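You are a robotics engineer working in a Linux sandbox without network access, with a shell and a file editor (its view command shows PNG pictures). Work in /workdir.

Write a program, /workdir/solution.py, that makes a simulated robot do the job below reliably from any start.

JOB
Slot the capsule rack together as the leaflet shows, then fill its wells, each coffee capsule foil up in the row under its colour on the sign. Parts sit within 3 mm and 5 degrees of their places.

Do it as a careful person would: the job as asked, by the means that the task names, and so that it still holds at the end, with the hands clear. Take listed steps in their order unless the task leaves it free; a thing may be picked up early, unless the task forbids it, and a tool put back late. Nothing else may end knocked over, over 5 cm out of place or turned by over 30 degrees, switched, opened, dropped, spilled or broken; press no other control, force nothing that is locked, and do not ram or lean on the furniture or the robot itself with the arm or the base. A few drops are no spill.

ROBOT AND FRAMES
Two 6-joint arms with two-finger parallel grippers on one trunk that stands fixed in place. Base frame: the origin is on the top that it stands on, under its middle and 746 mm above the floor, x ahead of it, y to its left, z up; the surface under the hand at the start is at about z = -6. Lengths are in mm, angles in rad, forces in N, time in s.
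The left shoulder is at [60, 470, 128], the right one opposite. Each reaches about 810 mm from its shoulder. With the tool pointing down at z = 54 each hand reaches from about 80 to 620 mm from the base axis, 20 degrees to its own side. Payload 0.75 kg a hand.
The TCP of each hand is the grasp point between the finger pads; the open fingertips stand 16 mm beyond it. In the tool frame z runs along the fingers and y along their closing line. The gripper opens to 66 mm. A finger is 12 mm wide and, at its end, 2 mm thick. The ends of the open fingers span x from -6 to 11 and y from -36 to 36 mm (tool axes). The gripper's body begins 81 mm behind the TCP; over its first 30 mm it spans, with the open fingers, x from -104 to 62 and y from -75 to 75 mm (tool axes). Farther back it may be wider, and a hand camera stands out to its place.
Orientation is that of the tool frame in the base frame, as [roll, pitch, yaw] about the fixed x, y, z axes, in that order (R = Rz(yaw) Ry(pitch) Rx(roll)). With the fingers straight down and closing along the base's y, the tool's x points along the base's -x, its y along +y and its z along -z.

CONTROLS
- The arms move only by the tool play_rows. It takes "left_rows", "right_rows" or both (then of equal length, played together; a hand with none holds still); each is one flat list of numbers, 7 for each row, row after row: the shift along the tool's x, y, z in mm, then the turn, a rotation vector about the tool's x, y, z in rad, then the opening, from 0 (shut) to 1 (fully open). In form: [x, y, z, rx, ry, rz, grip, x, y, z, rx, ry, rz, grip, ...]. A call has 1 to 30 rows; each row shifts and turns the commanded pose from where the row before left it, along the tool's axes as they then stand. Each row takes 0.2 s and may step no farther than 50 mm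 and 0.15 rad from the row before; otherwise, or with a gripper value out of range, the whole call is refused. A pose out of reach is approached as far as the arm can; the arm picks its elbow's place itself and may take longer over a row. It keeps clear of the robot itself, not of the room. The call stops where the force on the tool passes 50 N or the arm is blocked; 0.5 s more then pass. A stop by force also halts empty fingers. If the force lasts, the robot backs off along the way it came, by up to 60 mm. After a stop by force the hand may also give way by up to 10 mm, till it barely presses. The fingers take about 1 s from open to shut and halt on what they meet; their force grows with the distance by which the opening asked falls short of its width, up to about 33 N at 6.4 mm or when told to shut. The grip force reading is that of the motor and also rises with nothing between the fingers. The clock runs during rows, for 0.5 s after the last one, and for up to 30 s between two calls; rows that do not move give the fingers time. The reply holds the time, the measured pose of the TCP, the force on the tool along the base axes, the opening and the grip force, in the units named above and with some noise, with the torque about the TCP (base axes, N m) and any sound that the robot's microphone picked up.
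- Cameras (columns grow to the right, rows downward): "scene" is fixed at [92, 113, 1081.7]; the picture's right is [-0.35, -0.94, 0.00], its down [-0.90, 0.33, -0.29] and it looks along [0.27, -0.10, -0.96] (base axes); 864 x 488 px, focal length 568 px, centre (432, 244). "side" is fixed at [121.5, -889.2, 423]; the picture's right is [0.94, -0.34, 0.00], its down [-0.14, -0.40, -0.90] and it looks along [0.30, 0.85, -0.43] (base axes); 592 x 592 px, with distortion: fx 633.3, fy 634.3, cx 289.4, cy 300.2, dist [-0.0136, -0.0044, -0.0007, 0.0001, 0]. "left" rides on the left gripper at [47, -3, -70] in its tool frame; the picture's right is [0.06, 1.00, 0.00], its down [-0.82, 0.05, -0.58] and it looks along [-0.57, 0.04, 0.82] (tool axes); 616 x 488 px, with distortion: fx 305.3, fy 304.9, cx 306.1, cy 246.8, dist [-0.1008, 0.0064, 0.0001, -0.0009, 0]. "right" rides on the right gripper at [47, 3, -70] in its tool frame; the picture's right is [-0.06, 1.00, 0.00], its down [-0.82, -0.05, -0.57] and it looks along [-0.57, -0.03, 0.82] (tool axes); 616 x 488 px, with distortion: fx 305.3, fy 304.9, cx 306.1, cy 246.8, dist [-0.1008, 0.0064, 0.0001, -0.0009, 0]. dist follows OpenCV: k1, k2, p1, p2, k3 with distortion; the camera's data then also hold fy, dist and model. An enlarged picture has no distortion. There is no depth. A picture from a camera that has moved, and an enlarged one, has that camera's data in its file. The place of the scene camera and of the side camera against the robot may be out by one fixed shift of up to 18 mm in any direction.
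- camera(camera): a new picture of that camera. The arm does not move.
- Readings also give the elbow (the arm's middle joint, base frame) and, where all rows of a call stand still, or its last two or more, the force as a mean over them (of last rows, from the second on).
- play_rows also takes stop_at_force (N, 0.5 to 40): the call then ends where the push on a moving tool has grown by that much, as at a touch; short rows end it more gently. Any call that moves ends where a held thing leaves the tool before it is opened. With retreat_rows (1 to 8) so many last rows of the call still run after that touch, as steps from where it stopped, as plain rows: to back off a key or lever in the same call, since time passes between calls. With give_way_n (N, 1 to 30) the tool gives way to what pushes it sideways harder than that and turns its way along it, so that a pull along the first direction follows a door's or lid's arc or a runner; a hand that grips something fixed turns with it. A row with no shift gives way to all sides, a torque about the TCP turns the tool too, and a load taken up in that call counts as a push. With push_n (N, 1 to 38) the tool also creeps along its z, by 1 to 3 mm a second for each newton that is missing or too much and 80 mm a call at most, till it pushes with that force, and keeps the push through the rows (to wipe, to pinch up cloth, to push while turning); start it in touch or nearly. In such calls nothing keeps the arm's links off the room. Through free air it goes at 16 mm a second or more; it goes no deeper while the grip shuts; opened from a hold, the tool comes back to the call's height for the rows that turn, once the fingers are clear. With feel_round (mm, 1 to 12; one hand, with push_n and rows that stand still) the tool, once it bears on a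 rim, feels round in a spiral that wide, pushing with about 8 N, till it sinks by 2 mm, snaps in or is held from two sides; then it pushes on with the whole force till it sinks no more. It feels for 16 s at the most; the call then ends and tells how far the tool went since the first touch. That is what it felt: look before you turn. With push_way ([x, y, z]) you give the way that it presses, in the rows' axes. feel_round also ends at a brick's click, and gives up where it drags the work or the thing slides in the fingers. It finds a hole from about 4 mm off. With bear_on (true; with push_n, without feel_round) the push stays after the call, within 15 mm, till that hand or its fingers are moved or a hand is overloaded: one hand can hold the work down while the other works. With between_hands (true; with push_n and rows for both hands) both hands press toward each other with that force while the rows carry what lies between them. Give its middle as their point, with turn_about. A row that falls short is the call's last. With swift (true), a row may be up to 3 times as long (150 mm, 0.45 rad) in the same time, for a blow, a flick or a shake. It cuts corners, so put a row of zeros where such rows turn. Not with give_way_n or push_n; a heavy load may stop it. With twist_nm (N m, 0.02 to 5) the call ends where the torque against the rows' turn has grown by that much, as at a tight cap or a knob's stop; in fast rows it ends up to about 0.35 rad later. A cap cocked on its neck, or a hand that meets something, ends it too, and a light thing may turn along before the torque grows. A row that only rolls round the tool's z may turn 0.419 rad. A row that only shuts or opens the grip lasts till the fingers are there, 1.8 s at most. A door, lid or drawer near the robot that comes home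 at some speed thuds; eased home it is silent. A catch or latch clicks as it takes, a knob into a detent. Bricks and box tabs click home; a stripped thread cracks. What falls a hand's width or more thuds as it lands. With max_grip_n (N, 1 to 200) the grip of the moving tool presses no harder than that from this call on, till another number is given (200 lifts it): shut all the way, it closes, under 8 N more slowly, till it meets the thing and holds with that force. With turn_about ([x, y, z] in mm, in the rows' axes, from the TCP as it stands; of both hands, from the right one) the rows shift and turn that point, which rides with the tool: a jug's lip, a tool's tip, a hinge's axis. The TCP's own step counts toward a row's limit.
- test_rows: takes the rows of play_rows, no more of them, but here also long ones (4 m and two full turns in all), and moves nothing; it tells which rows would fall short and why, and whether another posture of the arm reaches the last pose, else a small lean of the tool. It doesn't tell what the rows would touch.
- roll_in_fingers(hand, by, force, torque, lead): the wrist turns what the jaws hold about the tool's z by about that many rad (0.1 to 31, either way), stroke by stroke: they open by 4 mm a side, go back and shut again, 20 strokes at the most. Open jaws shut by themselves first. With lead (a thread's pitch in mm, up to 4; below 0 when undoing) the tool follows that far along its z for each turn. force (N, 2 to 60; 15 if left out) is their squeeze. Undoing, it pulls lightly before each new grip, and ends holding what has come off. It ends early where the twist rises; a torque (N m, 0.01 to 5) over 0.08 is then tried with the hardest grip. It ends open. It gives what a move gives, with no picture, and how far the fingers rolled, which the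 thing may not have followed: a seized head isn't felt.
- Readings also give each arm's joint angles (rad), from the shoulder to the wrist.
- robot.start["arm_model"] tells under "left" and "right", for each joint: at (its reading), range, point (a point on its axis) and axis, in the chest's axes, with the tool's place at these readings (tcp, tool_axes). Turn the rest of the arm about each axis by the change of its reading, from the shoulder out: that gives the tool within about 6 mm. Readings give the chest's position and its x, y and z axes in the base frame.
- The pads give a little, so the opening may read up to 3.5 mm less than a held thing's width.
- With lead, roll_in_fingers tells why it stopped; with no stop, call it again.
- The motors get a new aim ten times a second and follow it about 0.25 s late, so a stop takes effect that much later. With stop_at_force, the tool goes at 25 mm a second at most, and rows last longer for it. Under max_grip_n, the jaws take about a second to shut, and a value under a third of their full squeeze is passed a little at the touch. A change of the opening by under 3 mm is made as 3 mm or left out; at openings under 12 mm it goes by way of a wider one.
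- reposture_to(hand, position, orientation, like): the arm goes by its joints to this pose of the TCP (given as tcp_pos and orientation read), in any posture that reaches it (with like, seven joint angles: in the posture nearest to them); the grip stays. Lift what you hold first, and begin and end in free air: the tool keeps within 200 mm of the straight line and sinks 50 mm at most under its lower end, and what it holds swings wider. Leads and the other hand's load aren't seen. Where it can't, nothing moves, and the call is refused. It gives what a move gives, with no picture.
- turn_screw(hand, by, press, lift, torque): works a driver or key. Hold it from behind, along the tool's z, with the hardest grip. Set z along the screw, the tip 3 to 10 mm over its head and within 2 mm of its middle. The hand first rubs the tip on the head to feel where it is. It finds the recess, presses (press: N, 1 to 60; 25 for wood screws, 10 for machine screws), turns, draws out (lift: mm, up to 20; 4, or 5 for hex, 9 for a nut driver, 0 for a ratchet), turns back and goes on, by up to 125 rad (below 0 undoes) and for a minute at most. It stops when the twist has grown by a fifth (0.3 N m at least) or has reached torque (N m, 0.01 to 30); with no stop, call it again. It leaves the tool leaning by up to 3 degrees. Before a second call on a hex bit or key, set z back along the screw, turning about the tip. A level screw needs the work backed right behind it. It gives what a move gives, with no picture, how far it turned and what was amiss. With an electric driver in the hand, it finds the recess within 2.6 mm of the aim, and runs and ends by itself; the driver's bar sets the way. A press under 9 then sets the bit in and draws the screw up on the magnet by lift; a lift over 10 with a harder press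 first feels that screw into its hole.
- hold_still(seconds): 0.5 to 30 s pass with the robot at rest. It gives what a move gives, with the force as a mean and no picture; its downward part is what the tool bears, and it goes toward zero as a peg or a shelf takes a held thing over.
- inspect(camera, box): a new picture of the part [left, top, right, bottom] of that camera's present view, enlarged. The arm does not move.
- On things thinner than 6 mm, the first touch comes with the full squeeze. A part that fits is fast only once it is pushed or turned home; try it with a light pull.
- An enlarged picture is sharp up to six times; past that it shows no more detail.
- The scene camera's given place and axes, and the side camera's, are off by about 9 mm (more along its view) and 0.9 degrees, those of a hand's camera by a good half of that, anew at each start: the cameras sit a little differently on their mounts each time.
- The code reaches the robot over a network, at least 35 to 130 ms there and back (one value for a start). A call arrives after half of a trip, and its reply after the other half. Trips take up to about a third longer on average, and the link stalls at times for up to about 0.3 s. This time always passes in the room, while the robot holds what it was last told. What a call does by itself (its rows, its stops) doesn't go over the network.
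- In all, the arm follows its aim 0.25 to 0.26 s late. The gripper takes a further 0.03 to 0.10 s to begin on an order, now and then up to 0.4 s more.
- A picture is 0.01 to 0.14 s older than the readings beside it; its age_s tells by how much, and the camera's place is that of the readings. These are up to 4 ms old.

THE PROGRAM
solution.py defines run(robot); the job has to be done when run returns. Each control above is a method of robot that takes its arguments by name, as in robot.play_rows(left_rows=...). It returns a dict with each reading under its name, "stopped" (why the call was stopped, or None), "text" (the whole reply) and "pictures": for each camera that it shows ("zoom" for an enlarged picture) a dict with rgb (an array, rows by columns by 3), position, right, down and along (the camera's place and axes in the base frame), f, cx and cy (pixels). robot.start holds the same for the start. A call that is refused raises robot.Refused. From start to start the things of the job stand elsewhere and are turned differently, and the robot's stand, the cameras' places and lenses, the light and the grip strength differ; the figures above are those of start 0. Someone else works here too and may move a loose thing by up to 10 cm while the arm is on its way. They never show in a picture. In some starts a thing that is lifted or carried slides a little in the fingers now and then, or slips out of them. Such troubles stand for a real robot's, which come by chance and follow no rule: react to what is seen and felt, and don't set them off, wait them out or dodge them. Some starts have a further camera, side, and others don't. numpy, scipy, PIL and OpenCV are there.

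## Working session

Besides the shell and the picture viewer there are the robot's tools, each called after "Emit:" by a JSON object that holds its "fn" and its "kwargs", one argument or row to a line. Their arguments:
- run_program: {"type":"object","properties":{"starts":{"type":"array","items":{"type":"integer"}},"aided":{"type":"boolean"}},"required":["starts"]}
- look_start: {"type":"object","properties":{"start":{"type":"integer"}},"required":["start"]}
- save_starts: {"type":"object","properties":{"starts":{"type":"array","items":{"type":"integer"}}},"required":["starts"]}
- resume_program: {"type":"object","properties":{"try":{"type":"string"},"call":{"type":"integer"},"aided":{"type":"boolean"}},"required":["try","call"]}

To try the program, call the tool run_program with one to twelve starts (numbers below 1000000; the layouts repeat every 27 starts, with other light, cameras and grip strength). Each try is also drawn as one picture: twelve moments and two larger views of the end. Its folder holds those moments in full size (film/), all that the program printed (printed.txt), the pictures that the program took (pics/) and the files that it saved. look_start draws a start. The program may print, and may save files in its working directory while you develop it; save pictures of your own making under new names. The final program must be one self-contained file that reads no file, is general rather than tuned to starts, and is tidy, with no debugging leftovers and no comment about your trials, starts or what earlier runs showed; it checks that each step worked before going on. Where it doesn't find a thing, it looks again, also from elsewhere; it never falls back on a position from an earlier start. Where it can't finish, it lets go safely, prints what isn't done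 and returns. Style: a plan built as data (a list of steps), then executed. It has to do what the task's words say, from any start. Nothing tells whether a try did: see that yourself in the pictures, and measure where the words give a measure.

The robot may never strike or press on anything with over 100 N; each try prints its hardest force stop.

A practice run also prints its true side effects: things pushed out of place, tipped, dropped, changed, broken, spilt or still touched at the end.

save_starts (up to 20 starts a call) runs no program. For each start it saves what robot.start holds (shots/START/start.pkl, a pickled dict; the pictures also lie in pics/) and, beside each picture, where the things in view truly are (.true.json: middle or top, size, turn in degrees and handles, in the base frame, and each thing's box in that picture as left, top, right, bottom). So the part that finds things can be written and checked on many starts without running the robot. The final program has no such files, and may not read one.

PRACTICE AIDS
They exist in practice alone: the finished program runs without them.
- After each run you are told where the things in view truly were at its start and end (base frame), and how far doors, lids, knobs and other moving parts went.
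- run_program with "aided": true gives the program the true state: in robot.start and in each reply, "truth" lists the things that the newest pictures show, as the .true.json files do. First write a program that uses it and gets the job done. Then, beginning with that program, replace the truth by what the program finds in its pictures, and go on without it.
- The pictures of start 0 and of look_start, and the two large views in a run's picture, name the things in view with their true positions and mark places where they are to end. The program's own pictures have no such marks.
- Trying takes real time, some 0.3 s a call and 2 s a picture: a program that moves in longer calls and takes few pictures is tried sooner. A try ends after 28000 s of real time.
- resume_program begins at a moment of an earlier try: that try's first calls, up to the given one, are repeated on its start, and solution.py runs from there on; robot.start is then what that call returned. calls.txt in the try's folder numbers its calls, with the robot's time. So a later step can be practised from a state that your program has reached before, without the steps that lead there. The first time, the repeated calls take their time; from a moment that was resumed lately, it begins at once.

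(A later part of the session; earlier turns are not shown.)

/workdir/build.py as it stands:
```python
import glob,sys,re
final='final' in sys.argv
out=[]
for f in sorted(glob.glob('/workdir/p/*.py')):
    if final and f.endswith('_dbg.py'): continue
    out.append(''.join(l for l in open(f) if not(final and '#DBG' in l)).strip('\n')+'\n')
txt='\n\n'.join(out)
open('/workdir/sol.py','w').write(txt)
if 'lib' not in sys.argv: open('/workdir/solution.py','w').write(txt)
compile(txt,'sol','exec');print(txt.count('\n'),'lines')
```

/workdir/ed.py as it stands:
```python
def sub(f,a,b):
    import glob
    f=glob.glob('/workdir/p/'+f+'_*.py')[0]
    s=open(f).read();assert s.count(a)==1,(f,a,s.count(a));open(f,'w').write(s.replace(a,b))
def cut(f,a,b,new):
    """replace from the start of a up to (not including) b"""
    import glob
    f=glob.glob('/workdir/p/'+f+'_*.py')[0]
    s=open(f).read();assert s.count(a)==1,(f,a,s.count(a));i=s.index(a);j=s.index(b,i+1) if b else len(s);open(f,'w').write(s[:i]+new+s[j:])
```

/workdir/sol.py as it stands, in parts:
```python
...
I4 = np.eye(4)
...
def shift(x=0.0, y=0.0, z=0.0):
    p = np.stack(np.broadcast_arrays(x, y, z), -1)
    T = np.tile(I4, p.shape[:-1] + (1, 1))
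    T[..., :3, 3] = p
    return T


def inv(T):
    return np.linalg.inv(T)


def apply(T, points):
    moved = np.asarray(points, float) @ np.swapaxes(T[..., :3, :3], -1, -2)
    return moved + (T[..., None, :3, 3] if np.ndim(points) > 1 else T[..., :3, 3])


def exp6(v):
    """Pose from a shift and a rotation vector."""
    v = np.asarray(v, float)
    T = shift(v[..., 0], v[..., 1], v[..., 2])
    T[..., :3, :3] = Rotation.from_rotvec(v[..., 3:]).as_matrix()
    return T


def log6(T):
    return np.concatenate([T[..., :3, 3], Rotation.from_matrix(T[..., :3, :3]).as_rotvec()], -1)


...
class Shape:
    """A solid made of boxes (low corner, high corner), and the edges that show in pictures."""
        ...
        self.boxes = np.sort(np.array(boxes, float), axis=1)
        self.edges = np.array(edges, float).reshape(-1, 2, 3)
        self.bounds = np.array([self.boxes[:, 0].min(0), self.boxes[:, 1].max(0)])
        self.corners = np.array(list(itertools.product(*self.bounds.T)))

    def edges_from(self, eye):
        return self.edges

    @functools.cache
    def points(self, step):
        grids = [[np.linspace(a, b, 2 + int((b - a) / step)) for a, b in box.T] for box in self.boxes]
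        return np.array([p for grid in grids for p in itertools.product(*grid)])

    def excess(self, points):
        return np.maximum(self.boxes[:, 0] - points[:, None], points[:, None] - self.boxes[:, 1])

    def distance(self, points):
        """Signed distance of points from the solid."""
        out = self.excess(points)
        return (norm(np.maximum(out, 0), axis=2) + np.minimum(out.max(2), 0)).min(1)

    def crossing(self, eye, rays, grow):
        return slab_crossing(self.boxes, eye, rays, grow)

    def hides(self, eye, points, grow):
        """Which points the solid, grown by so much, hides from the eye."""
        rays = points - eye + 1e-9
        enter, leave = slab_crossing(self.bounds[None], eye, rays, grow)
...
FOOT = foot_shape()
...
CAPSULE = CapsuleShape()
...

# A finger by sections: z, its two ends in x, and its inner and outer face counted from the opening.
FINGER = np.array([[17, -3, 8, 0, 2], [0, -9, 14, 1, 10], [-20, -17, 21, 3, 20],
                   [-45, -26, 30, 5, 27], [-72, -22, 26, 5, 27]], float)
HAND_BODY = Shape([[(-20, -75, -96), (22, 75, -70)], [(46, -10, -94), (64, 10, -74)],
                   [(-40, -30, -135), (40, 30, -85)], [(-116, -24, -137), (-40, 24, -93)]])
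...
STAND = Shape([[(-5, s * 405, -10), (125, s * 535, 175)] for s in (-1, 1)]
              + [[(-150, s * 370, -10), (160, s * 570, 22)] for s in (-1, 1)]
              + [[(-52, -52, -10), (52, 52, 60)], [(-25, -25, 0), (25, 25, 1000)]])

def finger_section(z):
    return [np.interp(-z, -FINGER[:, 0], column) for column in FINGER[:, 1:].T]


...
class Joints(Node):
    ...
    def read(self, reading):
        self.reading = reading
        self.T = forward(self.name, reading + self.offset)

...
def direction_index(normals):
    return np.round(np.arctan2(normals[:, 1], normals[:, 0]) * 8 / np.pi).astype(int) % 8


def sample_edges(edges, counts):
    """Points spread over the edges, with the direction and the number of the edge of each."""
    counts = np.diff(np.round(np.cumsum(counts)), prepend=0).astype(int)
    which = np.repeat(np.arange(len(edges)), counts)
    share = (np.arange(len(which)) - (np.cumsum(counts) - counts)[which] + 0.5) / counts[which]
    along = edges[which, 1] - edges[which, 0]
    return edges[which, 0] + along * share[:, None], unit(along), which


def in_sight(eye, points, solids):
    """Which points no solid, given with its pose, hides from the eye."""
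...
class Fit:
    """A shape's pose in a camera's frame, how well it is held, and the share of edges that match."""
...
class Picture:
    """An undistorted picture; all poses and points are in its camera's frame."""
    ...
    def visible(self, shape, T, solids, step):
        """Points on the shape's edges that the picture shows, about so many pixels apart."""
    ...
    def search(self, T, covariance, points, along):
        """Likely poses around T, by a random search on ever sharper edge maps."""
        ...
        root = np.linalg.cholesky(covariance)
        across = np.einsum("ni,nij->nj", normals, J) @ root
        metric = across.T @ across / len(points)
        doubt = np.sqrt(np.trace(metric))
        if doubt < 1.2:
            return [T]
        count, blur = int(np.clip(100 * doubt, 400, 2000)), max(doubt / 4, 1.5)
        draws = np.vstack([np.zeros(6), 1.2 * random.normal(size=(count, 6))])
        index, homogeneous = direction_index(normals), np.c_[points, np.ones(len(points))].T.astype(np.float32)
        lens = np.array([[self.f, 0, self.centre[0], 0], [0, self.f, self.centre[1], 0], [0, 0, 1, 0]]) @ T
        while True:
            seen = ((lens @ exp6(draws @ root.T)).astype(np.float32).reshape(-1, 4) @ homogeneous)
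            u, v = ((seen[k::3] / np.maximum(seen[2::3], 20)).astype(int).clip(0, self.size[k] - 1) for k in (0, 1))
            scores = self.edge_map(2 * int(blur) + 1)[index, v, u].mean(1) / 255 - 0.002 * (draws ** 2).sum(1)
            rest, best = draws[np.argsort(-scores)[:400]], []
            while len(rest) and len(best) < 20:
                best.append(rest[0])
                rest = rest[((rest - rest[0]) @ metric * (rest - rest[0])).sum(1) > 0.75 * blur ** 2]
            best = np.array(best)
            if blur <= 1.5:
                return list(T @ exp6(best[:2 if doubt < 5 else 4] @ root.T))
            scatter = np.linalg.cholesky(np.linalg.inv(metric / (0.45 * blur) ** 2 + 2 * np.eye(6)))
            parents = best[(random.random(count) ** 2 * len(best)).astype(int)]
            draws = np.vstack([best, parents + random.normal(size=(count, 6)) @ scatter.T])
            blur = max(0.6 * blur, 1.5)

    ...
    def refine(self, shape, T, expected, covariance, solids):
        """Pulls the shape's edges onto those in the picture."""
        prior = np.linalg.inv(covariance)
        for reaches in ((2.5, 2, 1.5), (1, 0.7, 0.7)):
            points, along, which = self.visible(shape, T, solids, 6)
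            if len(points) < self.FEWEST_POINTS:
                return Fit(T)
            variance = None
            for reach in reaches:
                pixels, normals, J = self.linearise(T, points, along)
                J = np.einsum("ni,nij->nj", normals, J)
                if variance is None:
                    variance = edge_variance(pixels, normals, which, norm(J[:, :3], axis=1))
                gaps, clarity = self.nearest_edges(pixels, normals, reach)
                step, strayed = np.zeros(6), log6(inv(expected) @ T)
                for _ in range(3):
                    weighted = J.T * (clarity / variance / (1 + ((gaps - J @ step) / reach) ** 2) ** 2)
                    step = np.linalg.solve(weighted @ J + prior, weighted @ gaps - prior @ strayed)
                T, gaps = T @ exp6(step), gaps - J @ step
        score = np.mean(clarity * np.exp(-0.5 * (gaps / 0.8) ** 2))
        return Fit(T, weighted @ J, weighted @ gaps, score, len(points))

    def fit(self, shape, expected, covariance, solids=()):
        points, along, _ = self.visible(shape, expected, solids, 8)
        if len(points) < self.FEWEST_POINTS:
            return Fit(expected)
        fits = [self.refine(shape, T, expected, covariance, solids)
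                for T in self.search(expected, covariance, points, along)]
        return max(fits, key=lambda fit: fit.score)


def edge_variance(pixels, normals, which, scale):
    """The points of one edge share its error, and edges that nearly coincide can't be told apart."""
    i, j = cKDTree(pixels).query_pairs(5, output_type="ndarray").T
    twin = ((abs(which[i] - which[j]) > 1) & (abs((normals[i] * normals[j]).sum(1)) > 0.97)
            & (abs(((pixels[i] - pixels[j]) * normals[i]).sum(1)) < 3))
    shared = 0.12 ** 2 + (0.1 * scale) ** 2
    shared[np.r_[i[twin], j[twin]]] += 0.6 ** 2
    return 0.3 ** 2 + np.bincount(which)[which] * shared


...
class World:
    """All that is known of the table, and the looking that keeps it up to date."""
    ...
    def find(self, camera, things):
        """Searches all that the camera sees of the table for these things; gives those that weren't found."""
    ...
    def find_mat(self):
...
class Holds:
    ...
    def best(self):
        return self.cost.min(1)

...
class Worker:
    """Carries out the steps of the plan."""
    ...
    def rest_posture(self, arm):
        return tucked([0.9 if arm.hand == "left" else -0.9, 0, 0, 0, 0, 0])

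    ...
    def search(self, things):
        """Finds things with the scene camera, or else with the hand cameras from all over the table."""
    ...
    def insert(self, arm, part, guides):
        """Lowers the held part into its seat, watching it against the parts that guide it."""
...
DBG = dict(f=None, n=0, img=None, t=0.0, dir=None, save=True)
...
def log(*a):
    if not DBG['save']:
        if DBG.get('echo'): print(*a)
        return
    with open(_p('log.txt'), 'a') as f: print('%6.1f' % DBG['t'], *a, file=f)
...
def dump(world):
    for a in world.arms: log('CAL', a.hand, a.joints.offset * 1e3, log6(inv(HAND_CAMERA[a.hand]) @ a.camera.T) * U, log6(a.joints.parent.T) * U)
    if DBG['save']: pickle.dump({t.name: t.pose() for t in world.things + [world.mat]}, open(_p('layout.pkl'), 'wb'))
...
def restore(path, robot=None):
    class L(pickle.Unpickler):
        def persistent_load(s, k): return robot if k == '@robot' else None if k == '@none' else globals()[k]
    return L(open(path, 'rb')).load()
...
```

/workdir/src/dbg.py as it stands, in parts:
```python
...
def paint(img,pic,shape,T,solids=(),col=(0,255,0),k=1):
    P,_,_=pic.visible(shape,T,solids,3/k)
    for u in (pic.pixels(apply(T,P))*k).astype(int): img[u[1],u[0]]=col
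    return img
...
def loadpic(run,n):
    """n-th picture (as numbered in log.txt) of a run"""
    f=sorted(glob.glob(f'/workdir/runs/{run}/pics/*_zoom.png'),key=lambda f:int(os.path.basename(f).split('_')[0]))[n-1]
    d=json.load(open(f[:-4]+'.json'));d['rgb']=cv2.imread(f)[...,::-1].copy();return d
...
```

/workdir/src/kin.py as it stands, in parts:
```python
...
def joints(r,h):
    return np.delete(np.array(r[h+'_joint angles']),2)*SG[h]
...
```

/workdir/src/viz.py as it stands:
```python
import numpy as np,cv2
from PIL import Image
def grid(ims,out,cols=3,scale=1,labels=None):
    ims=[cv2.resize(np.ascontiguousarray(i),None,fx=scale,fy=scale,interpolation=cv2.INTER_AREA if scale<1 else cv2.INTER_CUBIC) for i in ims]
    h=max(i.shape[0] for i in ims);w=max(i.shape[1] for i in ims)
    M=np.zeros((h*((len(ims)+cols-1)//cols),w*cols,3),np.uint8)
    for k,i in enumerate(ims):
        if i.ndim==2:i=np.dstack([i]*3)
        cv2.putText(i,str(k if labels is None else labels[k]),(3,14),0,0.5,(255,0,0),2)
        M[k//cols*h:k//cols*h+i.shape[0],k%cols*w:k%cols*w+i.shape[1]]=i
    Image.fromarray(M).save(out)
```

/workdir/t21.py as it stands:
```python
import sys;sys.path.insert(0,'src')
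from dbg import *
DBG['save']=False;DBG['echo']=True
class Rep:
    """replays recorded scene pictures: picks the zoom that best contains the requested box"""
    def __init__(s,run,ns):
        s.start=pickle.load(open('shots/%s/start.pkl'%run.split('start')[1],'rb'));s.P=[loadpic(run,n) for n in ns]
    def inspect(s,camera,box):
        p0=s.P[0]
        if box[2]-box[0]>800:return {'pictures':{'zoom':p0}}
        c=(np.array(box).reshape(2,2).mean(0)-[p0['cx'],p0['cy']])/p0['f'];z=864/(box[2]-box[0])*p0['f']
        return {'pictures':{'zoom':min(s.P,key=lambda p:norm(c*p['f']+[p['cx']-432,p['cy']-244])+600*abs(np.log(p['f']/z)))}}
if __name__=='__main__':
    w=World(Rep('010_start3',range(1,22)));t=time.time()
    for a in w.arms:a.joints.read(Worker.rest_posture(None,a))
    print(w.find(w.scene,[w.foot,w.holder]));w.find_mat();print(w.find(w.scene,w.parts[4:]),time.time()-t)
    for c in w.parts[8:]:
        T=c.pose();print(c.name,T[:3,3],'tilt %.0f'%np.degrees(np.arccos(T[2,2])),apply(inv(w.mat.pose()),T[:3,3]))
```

View /tmp/a.png

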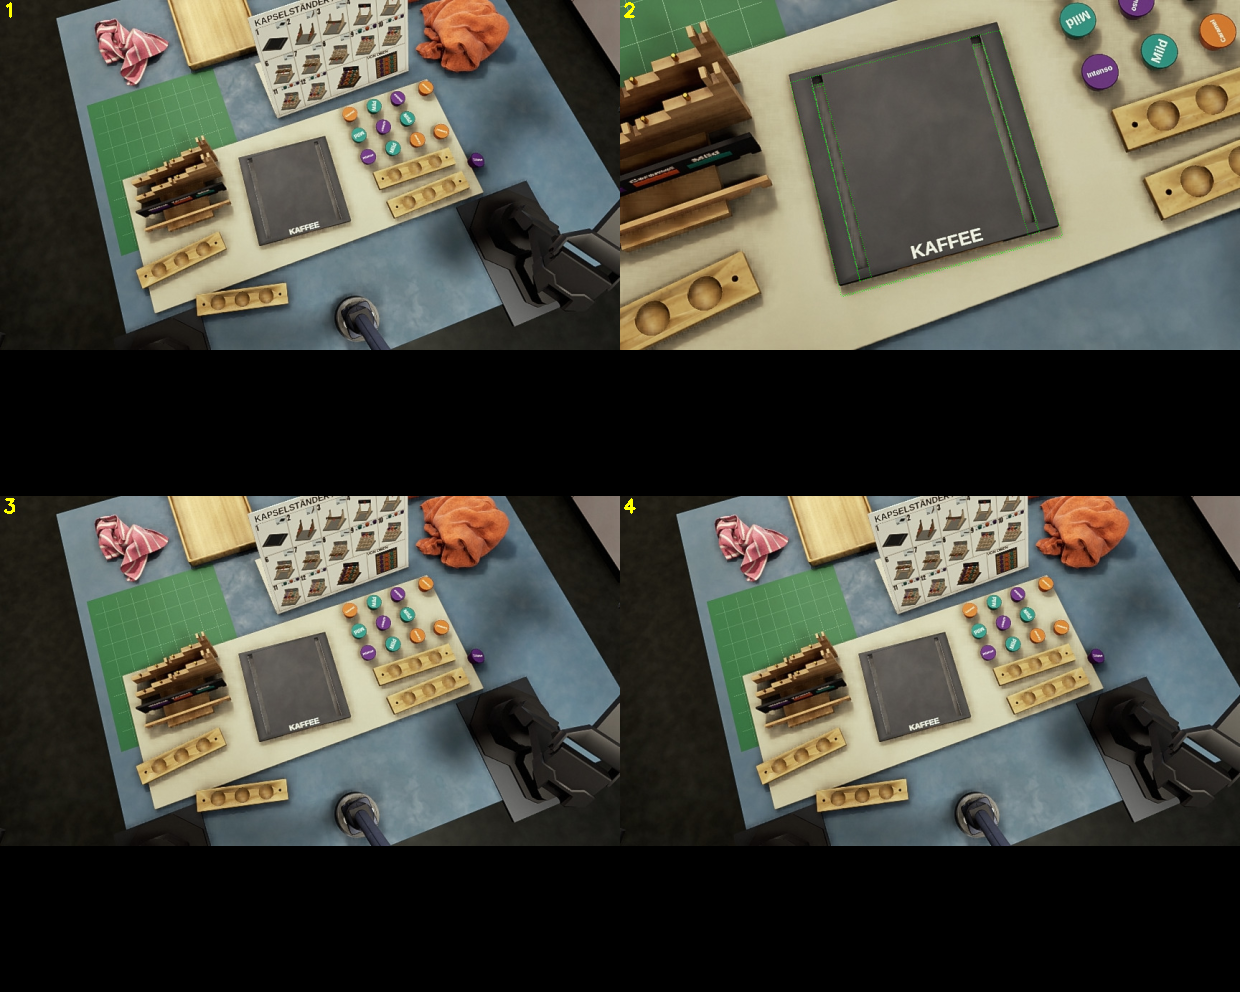

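```bash
cd /workdir && cat > t28.py <<'E'
from t21 import *
import sol
DBG['echo']=False
CASES=[]
orig=Picture.fit
def fit(s,shape,e,c,solids=()):
    if s.f>700 and shape is not CAPSULE and not any(k[0] is s for k in CASES):CASES.append((s,shape,e,c,solids))
    return orig(s,shape,e,c,solids)
Picture.fit=fit
for r in(0,1,2,3,5,9,12,20):
    w=World(Rep('011_start%d'%r,range(1,10)))
    for a in w.arms:a.joints.read(Worker.rest_posture(None,a))
    w.find(w.scene,[w.foot,w.holder]);w.find_mat();w.find(w.scene,w.parts[4:6])
names={id(v):k for k,v in vars(sol).items() if isinstance(v,Shape)}
OUT=[]
for s,shape,e,c,so in CASES:
    s.maps.clear();s.camera=None;s.image=s.image.astype(np.float16);OUT.append((s,names[id(shape)],e,c))
pickle.dump(OUT,open('/tmp/cases.pkl','wb'));print(len(OUT))
E
python t28.py; cat > t29.py <<'E'
import sys;sys.path.insert(0,'src')
from dbg import *
import sol
C=pickle.load(open('/tmp/cases.pkl','rb'));rg=np.random.default_rng(1);t=time.time();R={}
B=pickle.load(open('/tmp/best.pkl','rb')) if os.path.exists('/tmp/best.pkl') else {}
for i,(p,n,e,c) in enumerate(C):
    p.image=p.image.astype(np.float32);sh=getattr(sol,n)
    S=[p.fit(sh,e@exp6(rg.normal(size=6)*[2,2,0,0,0,.01]),c).score for k in range(8)];p.maps.clear()
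    B[i]=max(B.get(i,0),*S);R.setdefault(n,[]).append('%.2f:%d'%(B[i],sum(s<B[i]-.04 for s in S)))
pickle.dump(B,open('/tmp/best.pkl','wb'))
for n in R:print(n,*R[n])
print((time.time()-t)/len(C)/8)
E
python t29.py
```

```text
35
FOOT 0.65:0 0.78:0 0.89:0 0.81:0 0.84:0 0.79:0 0.77:0 0.81:0
SHELF 0.70:7 0.67:0 0.41:0 0.74:0 0.81:0 0.85:0 0.83:5 0.82:0 0.81:7 0.93:0 0.83:0 0.78:0 0.76:0 0.85:0 0.89:0 0.56:0 0.78:0 0.72:7 0.90:7 0.85:0
KIT 0.78:0 0.86:0 0.87:7 0.76:0 0.86:1 0.77:2 0.87:0
0.037148399012429376
```

```bash
cd /workdir && cat > t30.py <<'E'
import sys;sys.path.insert(0,'src')
from dbg import *
import sol
C=pickle.load(open('/tmp/cases.pkl','rb'));rg=np.random.default_rng(1);B=pickle.load(open('/tmp/best.pkl','rb'));ims=[]
for i,(p,n,e,c) in enumerate(C):
    p.image=p.image.astype(np.float32);sh=getattr(sol,n);L=np.linalg.cholesky(c)
    f0=p.fit(sh,e,c);pts,al,_=p.visible(sh,e,(),8)
    F=[p.refine(sh,T,e,c,()) for k in range(25) for T in p.search(e@exp6(L@rg.normal(size=6)*1.3),c/4,pts,al)]
    f=max(F,key=lambda f:f.score);B[i]=max(B[i],f.score)
    if f.score>f0.score+.04:
        j=log6(inv(e)@f.T);j0=log6(inv(e)@f0.T)
        print(i,n,'%.2f %.2f'%(f0.score,f.score),j0*U,j*U,'%.0f %.0f'%(j0@inv(c)@j0,j@inv(c)@j),np.sqrt(np.diag(c))*U)
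        im=p.image.astype(np.uint8);paint(im,p,sh,f0.T,col=(255,0,0));paint(im,p,sh,f.T);ims.append(im[:,132:732,::-1])
    p.maps.clear()
ims=(ims+[ims[0]*0]*4)[:4];cv2.imwrite('/tmp/a.png',np.vstack([np.hstack(ims[:2]),np.hstack(ims[2:])]))
pickle.dump(B,open('/tmp/best.pkl','wb'))
E
python t30.py | sed 's/  */ /g'
```

```text
2 SHELF 0.65 0.70 [ 3.35 -0.01 -5.28 -96.15 -7.15 -5.23] [ 3.42 0.95 -6.18 22.39 -7.54 -4.7 ] 2 2 [ 5.01 5.01 4.55 150.1 150.13 29.95]
11 SHELF 0.62 0.84 [ -2.18 0.57 -1.29 -41.25 -39.64 22.76] [ -2.14 -0.86 -1.44 -222.25 -42.81 19.67] 1 3 [ 5.01 5.01 4.19 150.03 150.03 29.95]
30 SHELF 0.66 0.75 [-4.01 6.09 -2.64 -7.35 12.94 14.95] [-2.79 4.91 0.45 6.62 5.65 11.92] 3 1 [ 5.01 5.01 4.07 150.03 150.02 29.95]
33 SHELF 0.62 0.71 [ -1.33 -1.05 1.89 -344.93 -17.34 -11.38] [ -2.22 -1.08 -4. -255.56 81.47 -6.88] 6 4 [ 5.01 5.01 4.29 150.04 150.03 29.95]
```

View /tmp/a.png

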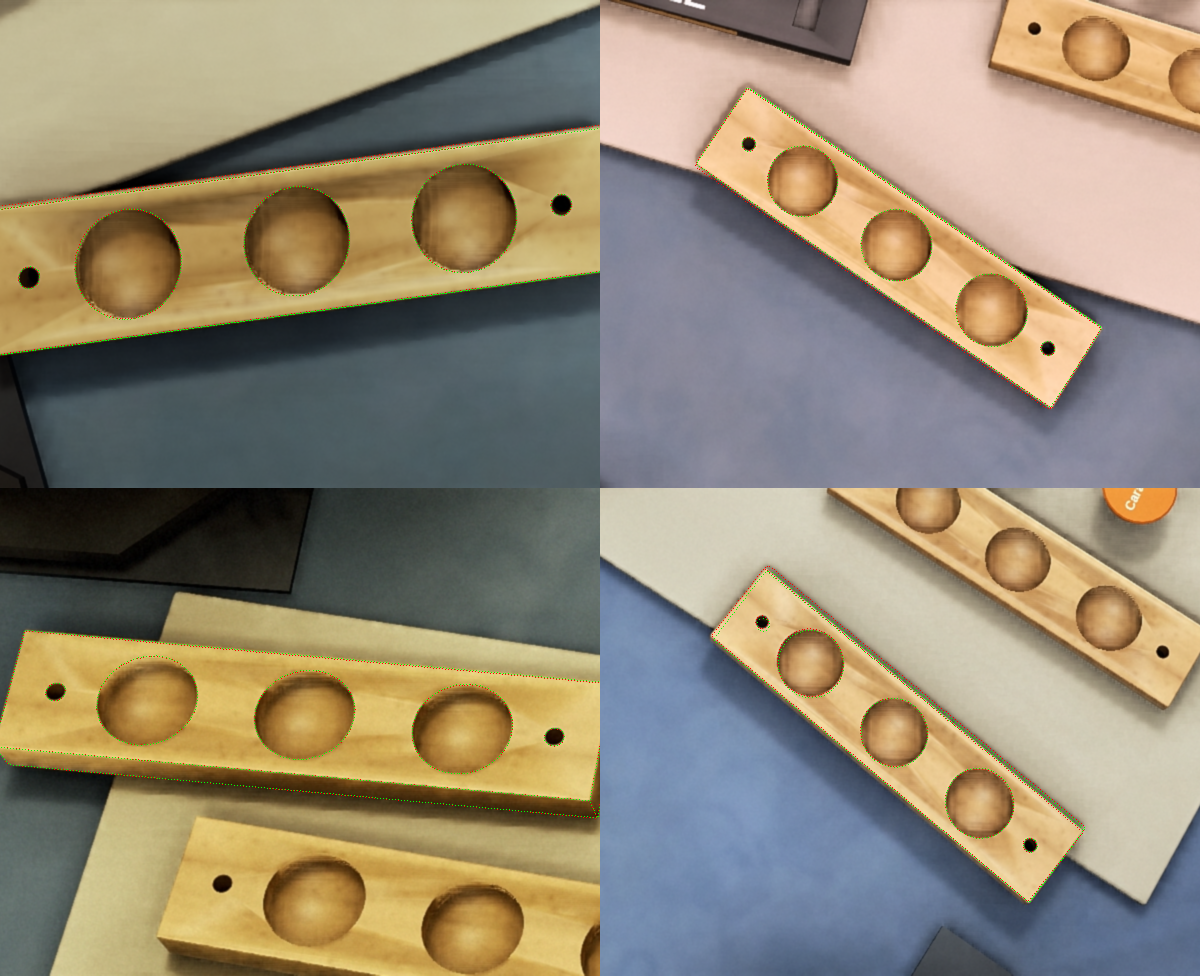

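```bash
cd /workdir && cat > t31.py <<'E'
import sys;sys.path.insert(0,'src')
from dbg import *
p,n,e,c=pickle.load(open('/tmp/cases.pkl','rb'))[0];p.image=p.image.astype(np.float32)
print(np.sqrt(np.diag(c))*U)
f0=p.fit(FOOT,e,c);print(log6(inv(e)@f0.T)*U)
F=[p.refine(FOOT,f0.T@shift(0,y,0),e,c*9,()) for y in range(-16,17,2)]
print([round(f.score,2) for f in F]);f=max(F,key=lambda f:f.score*(abs((inv(f0.T)@f.T)[1,3])>4));print(f.score,log6(inv(e)@f.T)*U)
im=cv2.resize(p.image,None,fx=2,fy=2).astype(np.uint8);paint(im,p,FOOT,f0.T,col=(255,0,0),k=2);paint(im,p,FOOT,f.T,k=2);cv2.imwrite('/tmp/a.png',im[30:860,450:1280,::-1])
E
python t31.py | sed 's/np.float64//g'
```

```text
[ 5.01  5.01 16.98 13.29 13.29 29.95]
[ -0.57 -24.82   5.17   2.88  -8.59  -1.85]
[(0.53), (0.57), (0.53), (0.57), (0.56), (0.59), (0.66), (0.79), (0.79), (0.79), (0.57), (0.59), (0.58), (0.61), (0.65), (0.65), (0.51)]
0.6500827846087242 [ -0.65 -13.16   6.17 -21.93 -29.47   0.32]
```

View /tmp/a.png

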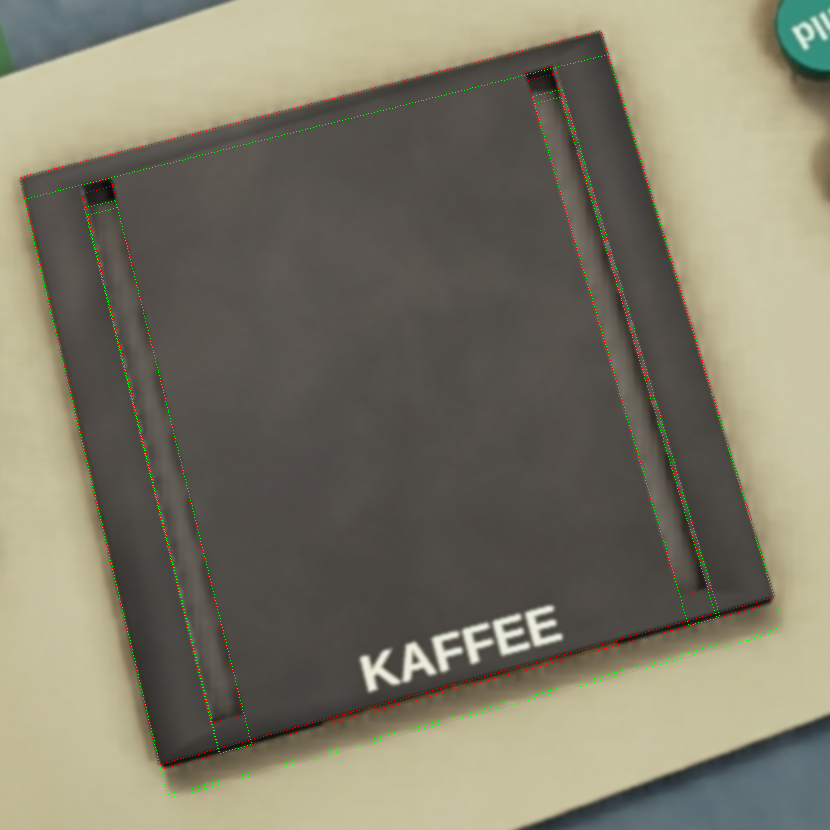

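```bash
cd /workdir && cat > e3.py <<'E'
from ed import *
sub('d','''def sample_edges(''','''def balance(normals):
    """Weights that give the few edges across a long part as much say as the many along it."""
    weights = (normals @ np.linalg.inv(normals.T @ normals / len(normals) + 0.1 * np.eye(2)) * normals).sum(1)
    return weights / weights.sum()


def sample_edges(''')
sub('d','''        index, homogeneous = direction_index(normals), np.c_[points, np.ones(len(points))].T.astype(np.float32)
''','''        index, weights = direction_index(normals), balance(normals).astype(np.float32) / 255
        homogeneous = np.c_[points, np.ones(len(points))].T.astype(np.float32)
''')
sub('d','[index, v, u].mean(1) / 255 - 0.002','[index, v, u] @ weights - 0.002')
sub('d','score = np.mean(clarity * np.exp(-0.5 * (gaps / 0.8) ** 2))','score = balance(normals) @ (clarity * np.exp(-0.5 * (gaps / 0.8) ** 2))')
cut('d','    def fit(self, shape, expected','def edge_variance','''    def fit(self, shape, expected, covariance, solids=()):
        """The best match near the expected pose; a wide search goes on from each better match that it finds."""
        best = Fit(expected)
        for share in (1, 0.4, 0.4):
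            points, along, _ = self.visible(shape, best.T, solids, 8)
            starts = self.search(best.T, share * covariance, points, along) if len(points) >= self.FEWEST_POINTS else []
            fits = [best] + [self.refine(shape, T, expected, covariance, solids) for T in starts]
            best = max(fits, key=lambda fit: fit.score)
            if len(starts) < 3 or best.score < fits[0].score + 0.02:
                break
        return best


''')
sub('d','best[:2 if doubt < 5 else 4]','best[:2 if doubt < 4 else 6]')
E
python e3.py; python build.py lib; python t29.py; python t29.py; rm /tmp/best.pkl; python t29.py >/dev/null; python t30.py | cut -c1-20; python t29.py
```

```text
1879 lines
FOOT 0.79:1 0.81:0 0.90:0 0.81:0 0.86:0 0.79:0 0.81:0 0.81:0
SHELF 0.71:7 0.70:0 0.41:8 0.77:0 0.81:0 0.85:0 0.85:1 0.82:0 0.84:2 0.93:0 0.83:0 0.79:0 0.78:0 0.86:0 0.89:0 0.74:7 0.78:0 0.75:3 0.90:8 0.87:0
KIT 0.80:0 0.86:0 0.87:0 0.76:0 0.86:0 0.77:0 0.87:0
0.08874934315681457
FOOT 0.79:1 0.81:0 0.90:0 0.81:0 0.86:0 0.79:0 0.81:0 0.81:0
SHELF 0.71:7 0.70:0 0.41:8 0.77:0 0.81:0 0.85:0 0.85:1 0.82:0 0.84:2 0.93:0 0.83:0 0.79:0 0.78:0 0.86:0 0.89:0 0.74:7 0.78:0 0.75:3 0.90:8 0.87:0
KIT 0.80:0 0.86:0 0.87:0 0.76:0 0.86:0 0.77:0 0.87:0
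0.0882214571748461
1 SHELF 0.36 0.41 [-
28 SHELF 0.60 0.76 [
FOOT 0.79:1 0.81:0 0.90:0 0.81:0 0.86:0 0.79:0 0.82:0 0.80:0
SHELF 0.71:7 0.71:0 0.36:0 0.77:0 0.82:0 0.85:0 0.85:1 0.82:0 0.84:2 0.93:0 0.83:0 0.80:0 0.78:0 0.85:0 0.89:0 0.76:7 0.78:0 0.77:3 0.70:0 0.87:0
KIT 0.80:0 0.86:0 0.85:0 0.76:0 0.85:0 0.77:0 0.87:0
0.09379631451198032
```

```bash
cd /workdir && for r in 011_start1 011_start20 011_start3; do grep -E "#.*(left|right) (shelf|.*capsule)" runs/$r/log.txt | awk '{printf "%s:%s%s ", $2, substr($4,1,1), ($4=="shelf")?$6:$7}'; echo; echo; done
```

```text
#37:s0.79/334 #38:s0.72/360 #143:s0.70/265 #144:s0.61/269 #145:s0.39/259 #146:s0.58/261 #147:s0.56/261 #148:s0.58/259 #151:s0.63/259 #153:s0.83/200 #154:s0.60/258 #156:s0.83/201 #157:s0.62/251 #158:s0.62/251 #160:s0.77/203 #161:s0.62/265 #163:s0.77/241 #166:s0.76/283 #167:s0.77/276 #168:s0.72/257 #169:s0.57/254 #170:s0.57/258 #172:s0.82/229 #173:s0.77/164 #175:s0.72/273 #176:s0.85/68 #178:s0.88/283 #179:s0.87/31 #180:s0.86/33 #182:s0.83/273 #183:s0.87/66 #184:s0.86/65 #186:s0.84/273 #187:s0.81/64 #189:s0.84/276 #190:s0.86/66 #192:s0.85/274 #193:s0.94/23 #194:s0.85/23 #196:s0.82/269 #197:s0.83/140 #199:s0.84/303 #202:s0.77/322 #203:s0.70/307 #204:s0.55/270 #205:s0.78/270 #206:s0.79/270 #208:s0.59/218 #209:s0.74/271 #211:s0.65/202 #212:s0.74/270 #214:s0.70/201 #215:s0.76/265 #216:s0.76/264 #218:s0.59/192 #219:s0.83/305 #221:s0.66/222 #224:s0.65/312 #225:s0.57/296 #226:s0.51/271 #227:s0.74/273 #228:s0.74/271 #230:s0.72/219 #231:s0.74/272 #233:s0.80/130 #234:s0.72/274 #236:s0.80/131 #237:s0.73/269 #238:s0.73/270 #240:s0.73/101 #241:s0.80/316 #243:s0.75/141 #247:p0.59/171 #248:p0.62/149 #249:p0.64/143 #250:p0.68/142 #251:s0.80/202 #251:p0.71/71 #253:s0.78/325 #253:p0.67/69 #255:s0.77/328 #255:p0.68/70 #257:p0.80/90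 #258:s0.78/327 #258:p0.88/45 #260:p0.72/137 #261:s0.78/335 #261:p0.80/69 #263:s0.77/335 #263:p0.80/69 #265:s0.75/327 #265:p0.81/69 #267:p0.82/90 #268:s0.76/318 #268:p0.87/45 #270:p0.72/138 #271:s0.78/330 #271:p0.82/69 #273:s0.78/335 #273:p0.81/69 #275:s0.78/330 #275:p0.79/69 #277:p0.82/89 #278:s0.78/319 #278:p0.87/44 #280:p0.70/137 #281:s0.76/330 #281:p0.79/69 #283:s0.77/339 #283:p0.78/69 #285:s0.75/331 #285:p0.79/69 #287:p0.81/91 #288:s0.77/318 #288:p0.86/46 #290:p0.75/137 #301:p0.65/137 #302:s0.82/324 #302:p0.73/71 #304:s0.81/344 #304:p0.70/71 #306:s0.78/352 #306:p0.70/70 #308:p0.83/89 #309:s0.81/292 #309:p0.84/47 #311:s0.74/239 #311:p0.75/77 #326:p0.60/123 #327:p0.77/117 #328:p0.76/133 #329:p0.73/127 #330:p0.77/144 #333:p0.79/126 #334:p0.74/124 #335:p0.77/106 #336:p0.81/97 #337:s0.73/194 #337:p0.91/44 #339:s0.78/61 #339:p0.79/45 #341:s0.80/64 #341:p0.76/43 #343:p0.85/71 #344:s0.78/30 #344:p0.72/33 #346:p0.85/95 #347:s0.80/83 #347:p0.79/43 #349:s0.76/60 #349:p0.79/44 #351:s0.78/66 #351:p0.78/44 #353:p0.79/96 #354:s0.76/48 #354:p0.76/43 #356:s0.46/202 #356:p0.90/66 #371:p0.67/120 #372:p0.65/117 #373:p0.76/130 #374:p0.65/126 #375:p0.69/143 #378:p0.75/122 #379:p0.73/120 #380:p0.64/109 #381:p0.75/103 #382:s0.74/195 #382:p0.73/53 #384:s0.77/50 #384:p0.77/51 #386:s0.78/42 #386:p0.77/51 #388:p0.73/72 #389:p0.82/35 #391:p0.86/63 #392:p0.75/29 #394:s0.72/43 #394:p0.66/48 #396:s0.69/28 #396:p0.74/38 #398:p0.88/45 #399:p0.76/23 #401:s0.66/194 #401:p0.94/69 

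#36:s0.81/317 #37:s0.83/285 #133:s0.83/169 #134:s0.81/189 #135:s0.71/182 #136:s0.56/181 #137:s0.58/180 #139:s0.66/211 #140:s0.20/178 #142:s0.72/262 #143:s0.63/174 #145:s0.77/230 #146:s0.66/178 #147:s0.66/179 #149:s0.75/225 #150:s0.76/184 #152:s0.78/255 #155:s0.17/173 #167:s0.84/181 #168:s0.80/194 #169:s0.65/176 #170:s0.64/175 #171:s0.65/175 #173:s0.82/202 #174:s0.56/172 #176:s0.77/199 #177:s0.23/175 #179:s0.70/212 #180:s0.52/70 #181:s0.48/64 #183:s0.83/206 #184:s0.67/65 #185:s0.67/66 #187:s0.80/229 #188:s0.68/175 #190:s0.83/230 #198:s0.61/279 #199:s0.71/314 #202:s0.86/308 #203:s0.82/290 #204:s0.84/268 #205:s0.78/266 #206:s0.77/268 #208:s0.77/221 #209:s0.71/266 #211:s0.77/240 #212:s0.79/266 #214:s0.80/237 #215:s0.71/259 #216:s0.71/261 #218:s0.76/222 #219:s0.76/299 #221:s0.77/266 #224:s0.67/287 #225:s0.64/291 #226:s0.68/275 #227:s0.79/272 #228:s0.69/274 #230:s0.66/211 #231:s0.64/274 #233:s0.77/241 #234:s0.64/273 #236:s0.75/243 #237:s0.62/267 #238:s0.62/269 #240:s0.73/242 #241:s0.81/293 #243:s0.73/281 #246:s0.81/320 #249:s0.80/307 #250:s0.68/298 #251:s0.83/272 #252:s0.55/271 #253:s0.56/270 #255:s0.68/165 #256:s0.75/80 #258:s0.80/241 #259:s0.36/176 #261:s0.81/232 #262:s0.56/72 #263:s0.58/72 #265:s0.77/251 #266:s0.72/134 #268:s0.80/303 #272:p0.66/184 #273:p0.55/171 #274:p0.71/155 #275:p0.72/150 #276:s0.71/33 #276:p0.80/77 #278:s0.56/305 #278:p0.60/77 #280:s0.59/317 #280:p0.61/77 #282:p0.76/100 #283:s0.55/326 #283:p0.76/51 #285:p0.57/152 #286:s0.60/309 #286:p0.68/77 #288:s0.57/305 #288:p0.65/77 #290:s0.58/305 #290:p0.64/78 #292:p0.70/101 #293:s0.45/319 #293:p0.79/51 #295:p0.55/150 #296:s0.57/313 #296:p0.67/76 #298:s0.58/296 #298:p0.67/77 #300:s0.60/316 #300:p0.67/76 #302:p0.65/100 #303:s0.57/315 #303:p0.81/51 #305:p0.54/148 #306:s0.59/302 #306:p0.68/77 #308:s0.59/314 #308:p0.65/76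 #310:s0.58/299 #310:p0.64/76 #312:p0.62/99 #313:s0.55/318 #313:p0.81/50 #315:p0.53/146 #326:p0.67/148 #327:p0.78/136 #330:p0.93/98 #331:p0.65/148 #332:p0.66/139 #343:p0.82/138 #344:p0.78/141 #347:p0.73/145 #348:p0.66/147 #349:p0.82/137 #350:p0.82/135 #351:p0.77/142 #354:p0.73/144 #355:p0.67/148 #356:p0.82/135 #367:p0.74/135 #368:s0.85/285 #368:p0.74/63 #370:s0.78/242 #370:p0.50/64 #372:s0.75/230 #372:p0.41/62 #384:p0.73/134 #385:s0.85/300 #385:p0.74/63 #387:s0.80/239 #387:p0.58/64 #389:s0.77/234 #389:p0.42/62 

#35:s0.74/372 #36:s0.81/276 #141:s0.68/185 #142:s0.64/179 #143:s0.45/179 #144:s0.59/177 #145:s0.58/176 #147:s0.71/131 #148:s0.12/174 #150:s0.20/177 #157:s0.34/165 #158:s0.53/168 #159:s0.51/171 #161:s0.24/104 #162:s0.21/167 #164:s0.70/272 
```

```bash
cd /workdir && ./sh 011_start1 146 011_start20:252 250 011_start20:285
```

```text
(no output)
```

View /tmp/a.png

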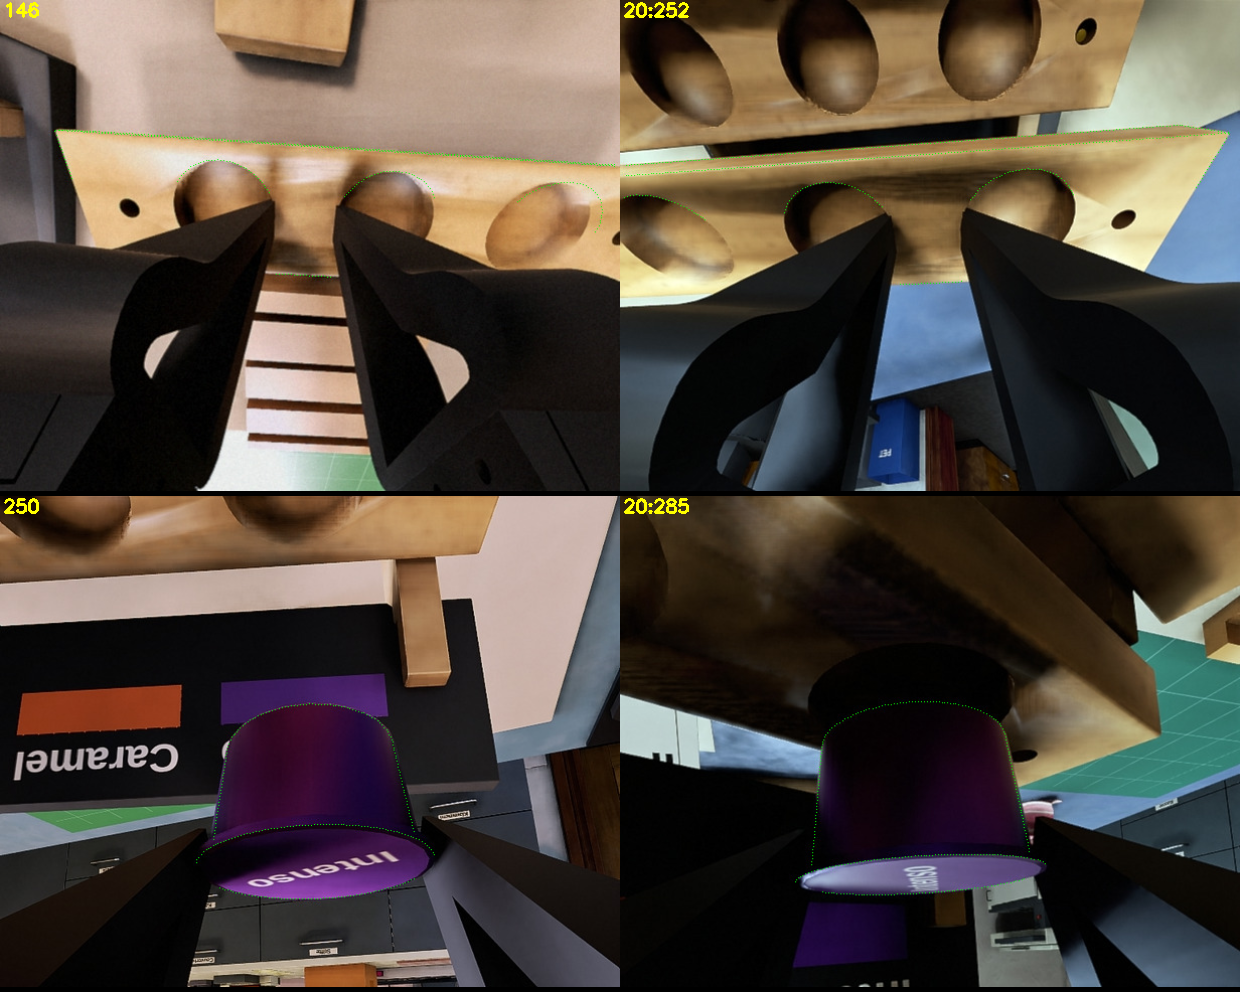

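```bash
cd /workdir && cat > e3.py <<'E'
from ed import *
cut('b','# A finger by sections','HAND_BODY =','''# A finger by sections: z, its two ends and its outer ridge in x, and its two faces counted from the opening.
FINGER = np.array([[17, -3, 8, 8, 0, 2], [0, -9, 14, 10, 1, 10], [-20, -17, 21, 13, 3, 20],
                   [-45, -26, 30, 28, 5, 27], [-72, -22, 26, 26, 5, 27]], float)
''')
cut('b','def finger_section',None,'''@functools.cache
def fingers(width):
    """The fingers at an opening: as a solid, and as points on their faces."""
    levels = (17, 13, 9, 5, 0, -5, -10, -15, -21, -28, -36, -45, -58, -72)
    boxes, points = [], []
    for s in (-1, 1):
        for lower, z in zip(levels[:1] + levels, levels):
            x0, x1, ridge, inner, outer = (np.interp(-z, -FINGER[:, 0], column) for column in FINGER[:, 1:].T)
            boxes.append([(x0, s * (width / 2 + inner - 1), z), (ridge, s * (width / 2 + outer), lower)])
            points += [(x, s * (width / 2 + y), z) for x in np.linspace(x0, x1, 4) for y in (inner, outer)]
    return Shape(boxes), np.array(points)
''')
E
python e3.py; python build.py lib; cat > t32.py <<'E'
import sys;sys.path.insert(0,'src')
from dbg import *
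ims=[]
for run,n,h,w,sn in(('011_start1',146,'left',24,'8_0'),('011_start20',252,'right',24,'8_0'),('011_start1',144,'left',40,'8_0'),('011_start1',37,'left',66,'8_0')):
    d=loadpic(run,n);im=d['rgb'].copy();h='left' if '#%d left'%n in open(f'runs/{run}/log.txt').read() else 'right'
    a=restore(f'runs/{run}/s/{sn}.pkl')[0].arms[h=='right'];C=a.camera.T
    v,u=np.mgrid[:im.shape[0]:2,:im.shape[1]:2];P=apply(C,np.c_[(u.ravel()-d['cx'])/d['f'],(v.ravel()-d['cy'])/d['f'],np.ones(u.size)]*200)
    m=(~in_sight(C[:3,3],P,[(I4,fingers(w)[0])])).reshape(u.shape).astype(np.uint8);e=cv2.dilate(m,np.ones((3,3)))-m
    im=(255*(im/255.)**.6).astype(np.uint8);im[v[e>0],u[e>0]]=(255,0,0);ims.append(im[130:,:,::-1])
cv2.imwrite('/tmp/a.png',np.vstack([np.hstack(ims[:2]),np.hstack(ims[2:])]))
E
python t32.py
```

```text
1875 lines
```

View /tmp/a.png

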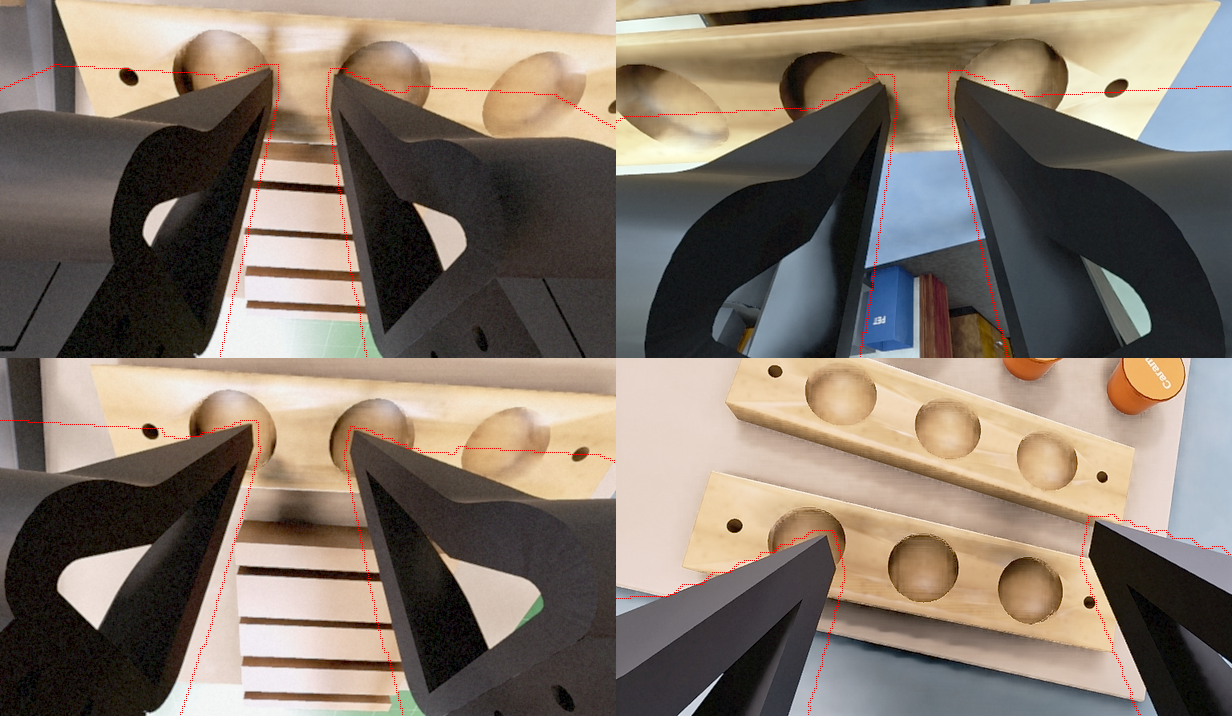

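```bash
cd /workdir && python - <<'E'
from ed import *
sub('b','[0, -9, 14, 10, 1, 10], [-20, -17, 21, 13, 3, 20]','[0, -9, 14, 10, 1, 10], [-20, -17, 21, 12, 3, 20]')
sub('b','[-45, -26, 30, 28, 5, 27], [-72, -22, 26, 26, 5, 27]','[-45, -26, 30, 19, 5, 27], [-72, -22, 26, 26, 5, 27]')
E
python build.py lib; python t32.py
```

```text
1875 lines
```

View /tmp/a.png

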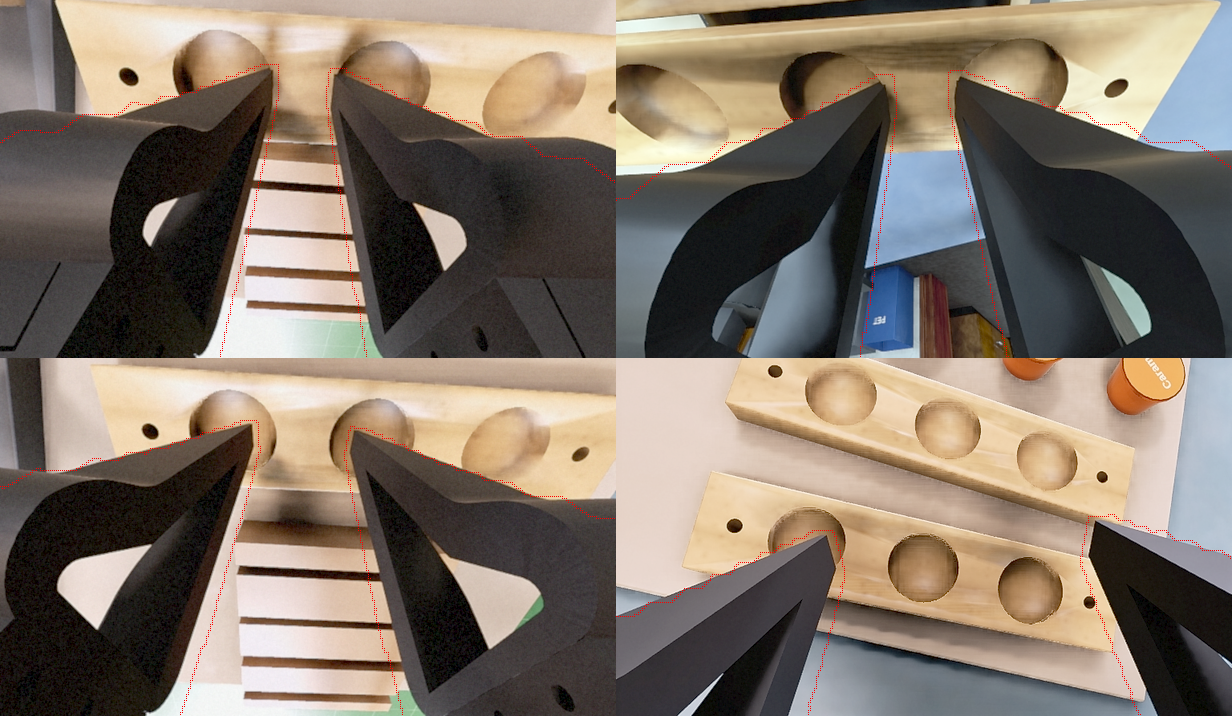

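```bash
cd /workdir
python - <<'E'
import cv2,glob,numpy as np
ims=[cv2.resize(cv2.imread(glob.glob(f'/workdir/shots/{s}/pics/*scene.png')[0])[40:,100:780],(272,180),interpolation=cv2.INTER_AREA) for s in range(30)]
cv2.imwrite('/tmp/a.png',np.vstack([np.hstack(ims[i:i+5]) for i in range(0,30,5)]))
E
```

```text
(no output)
```

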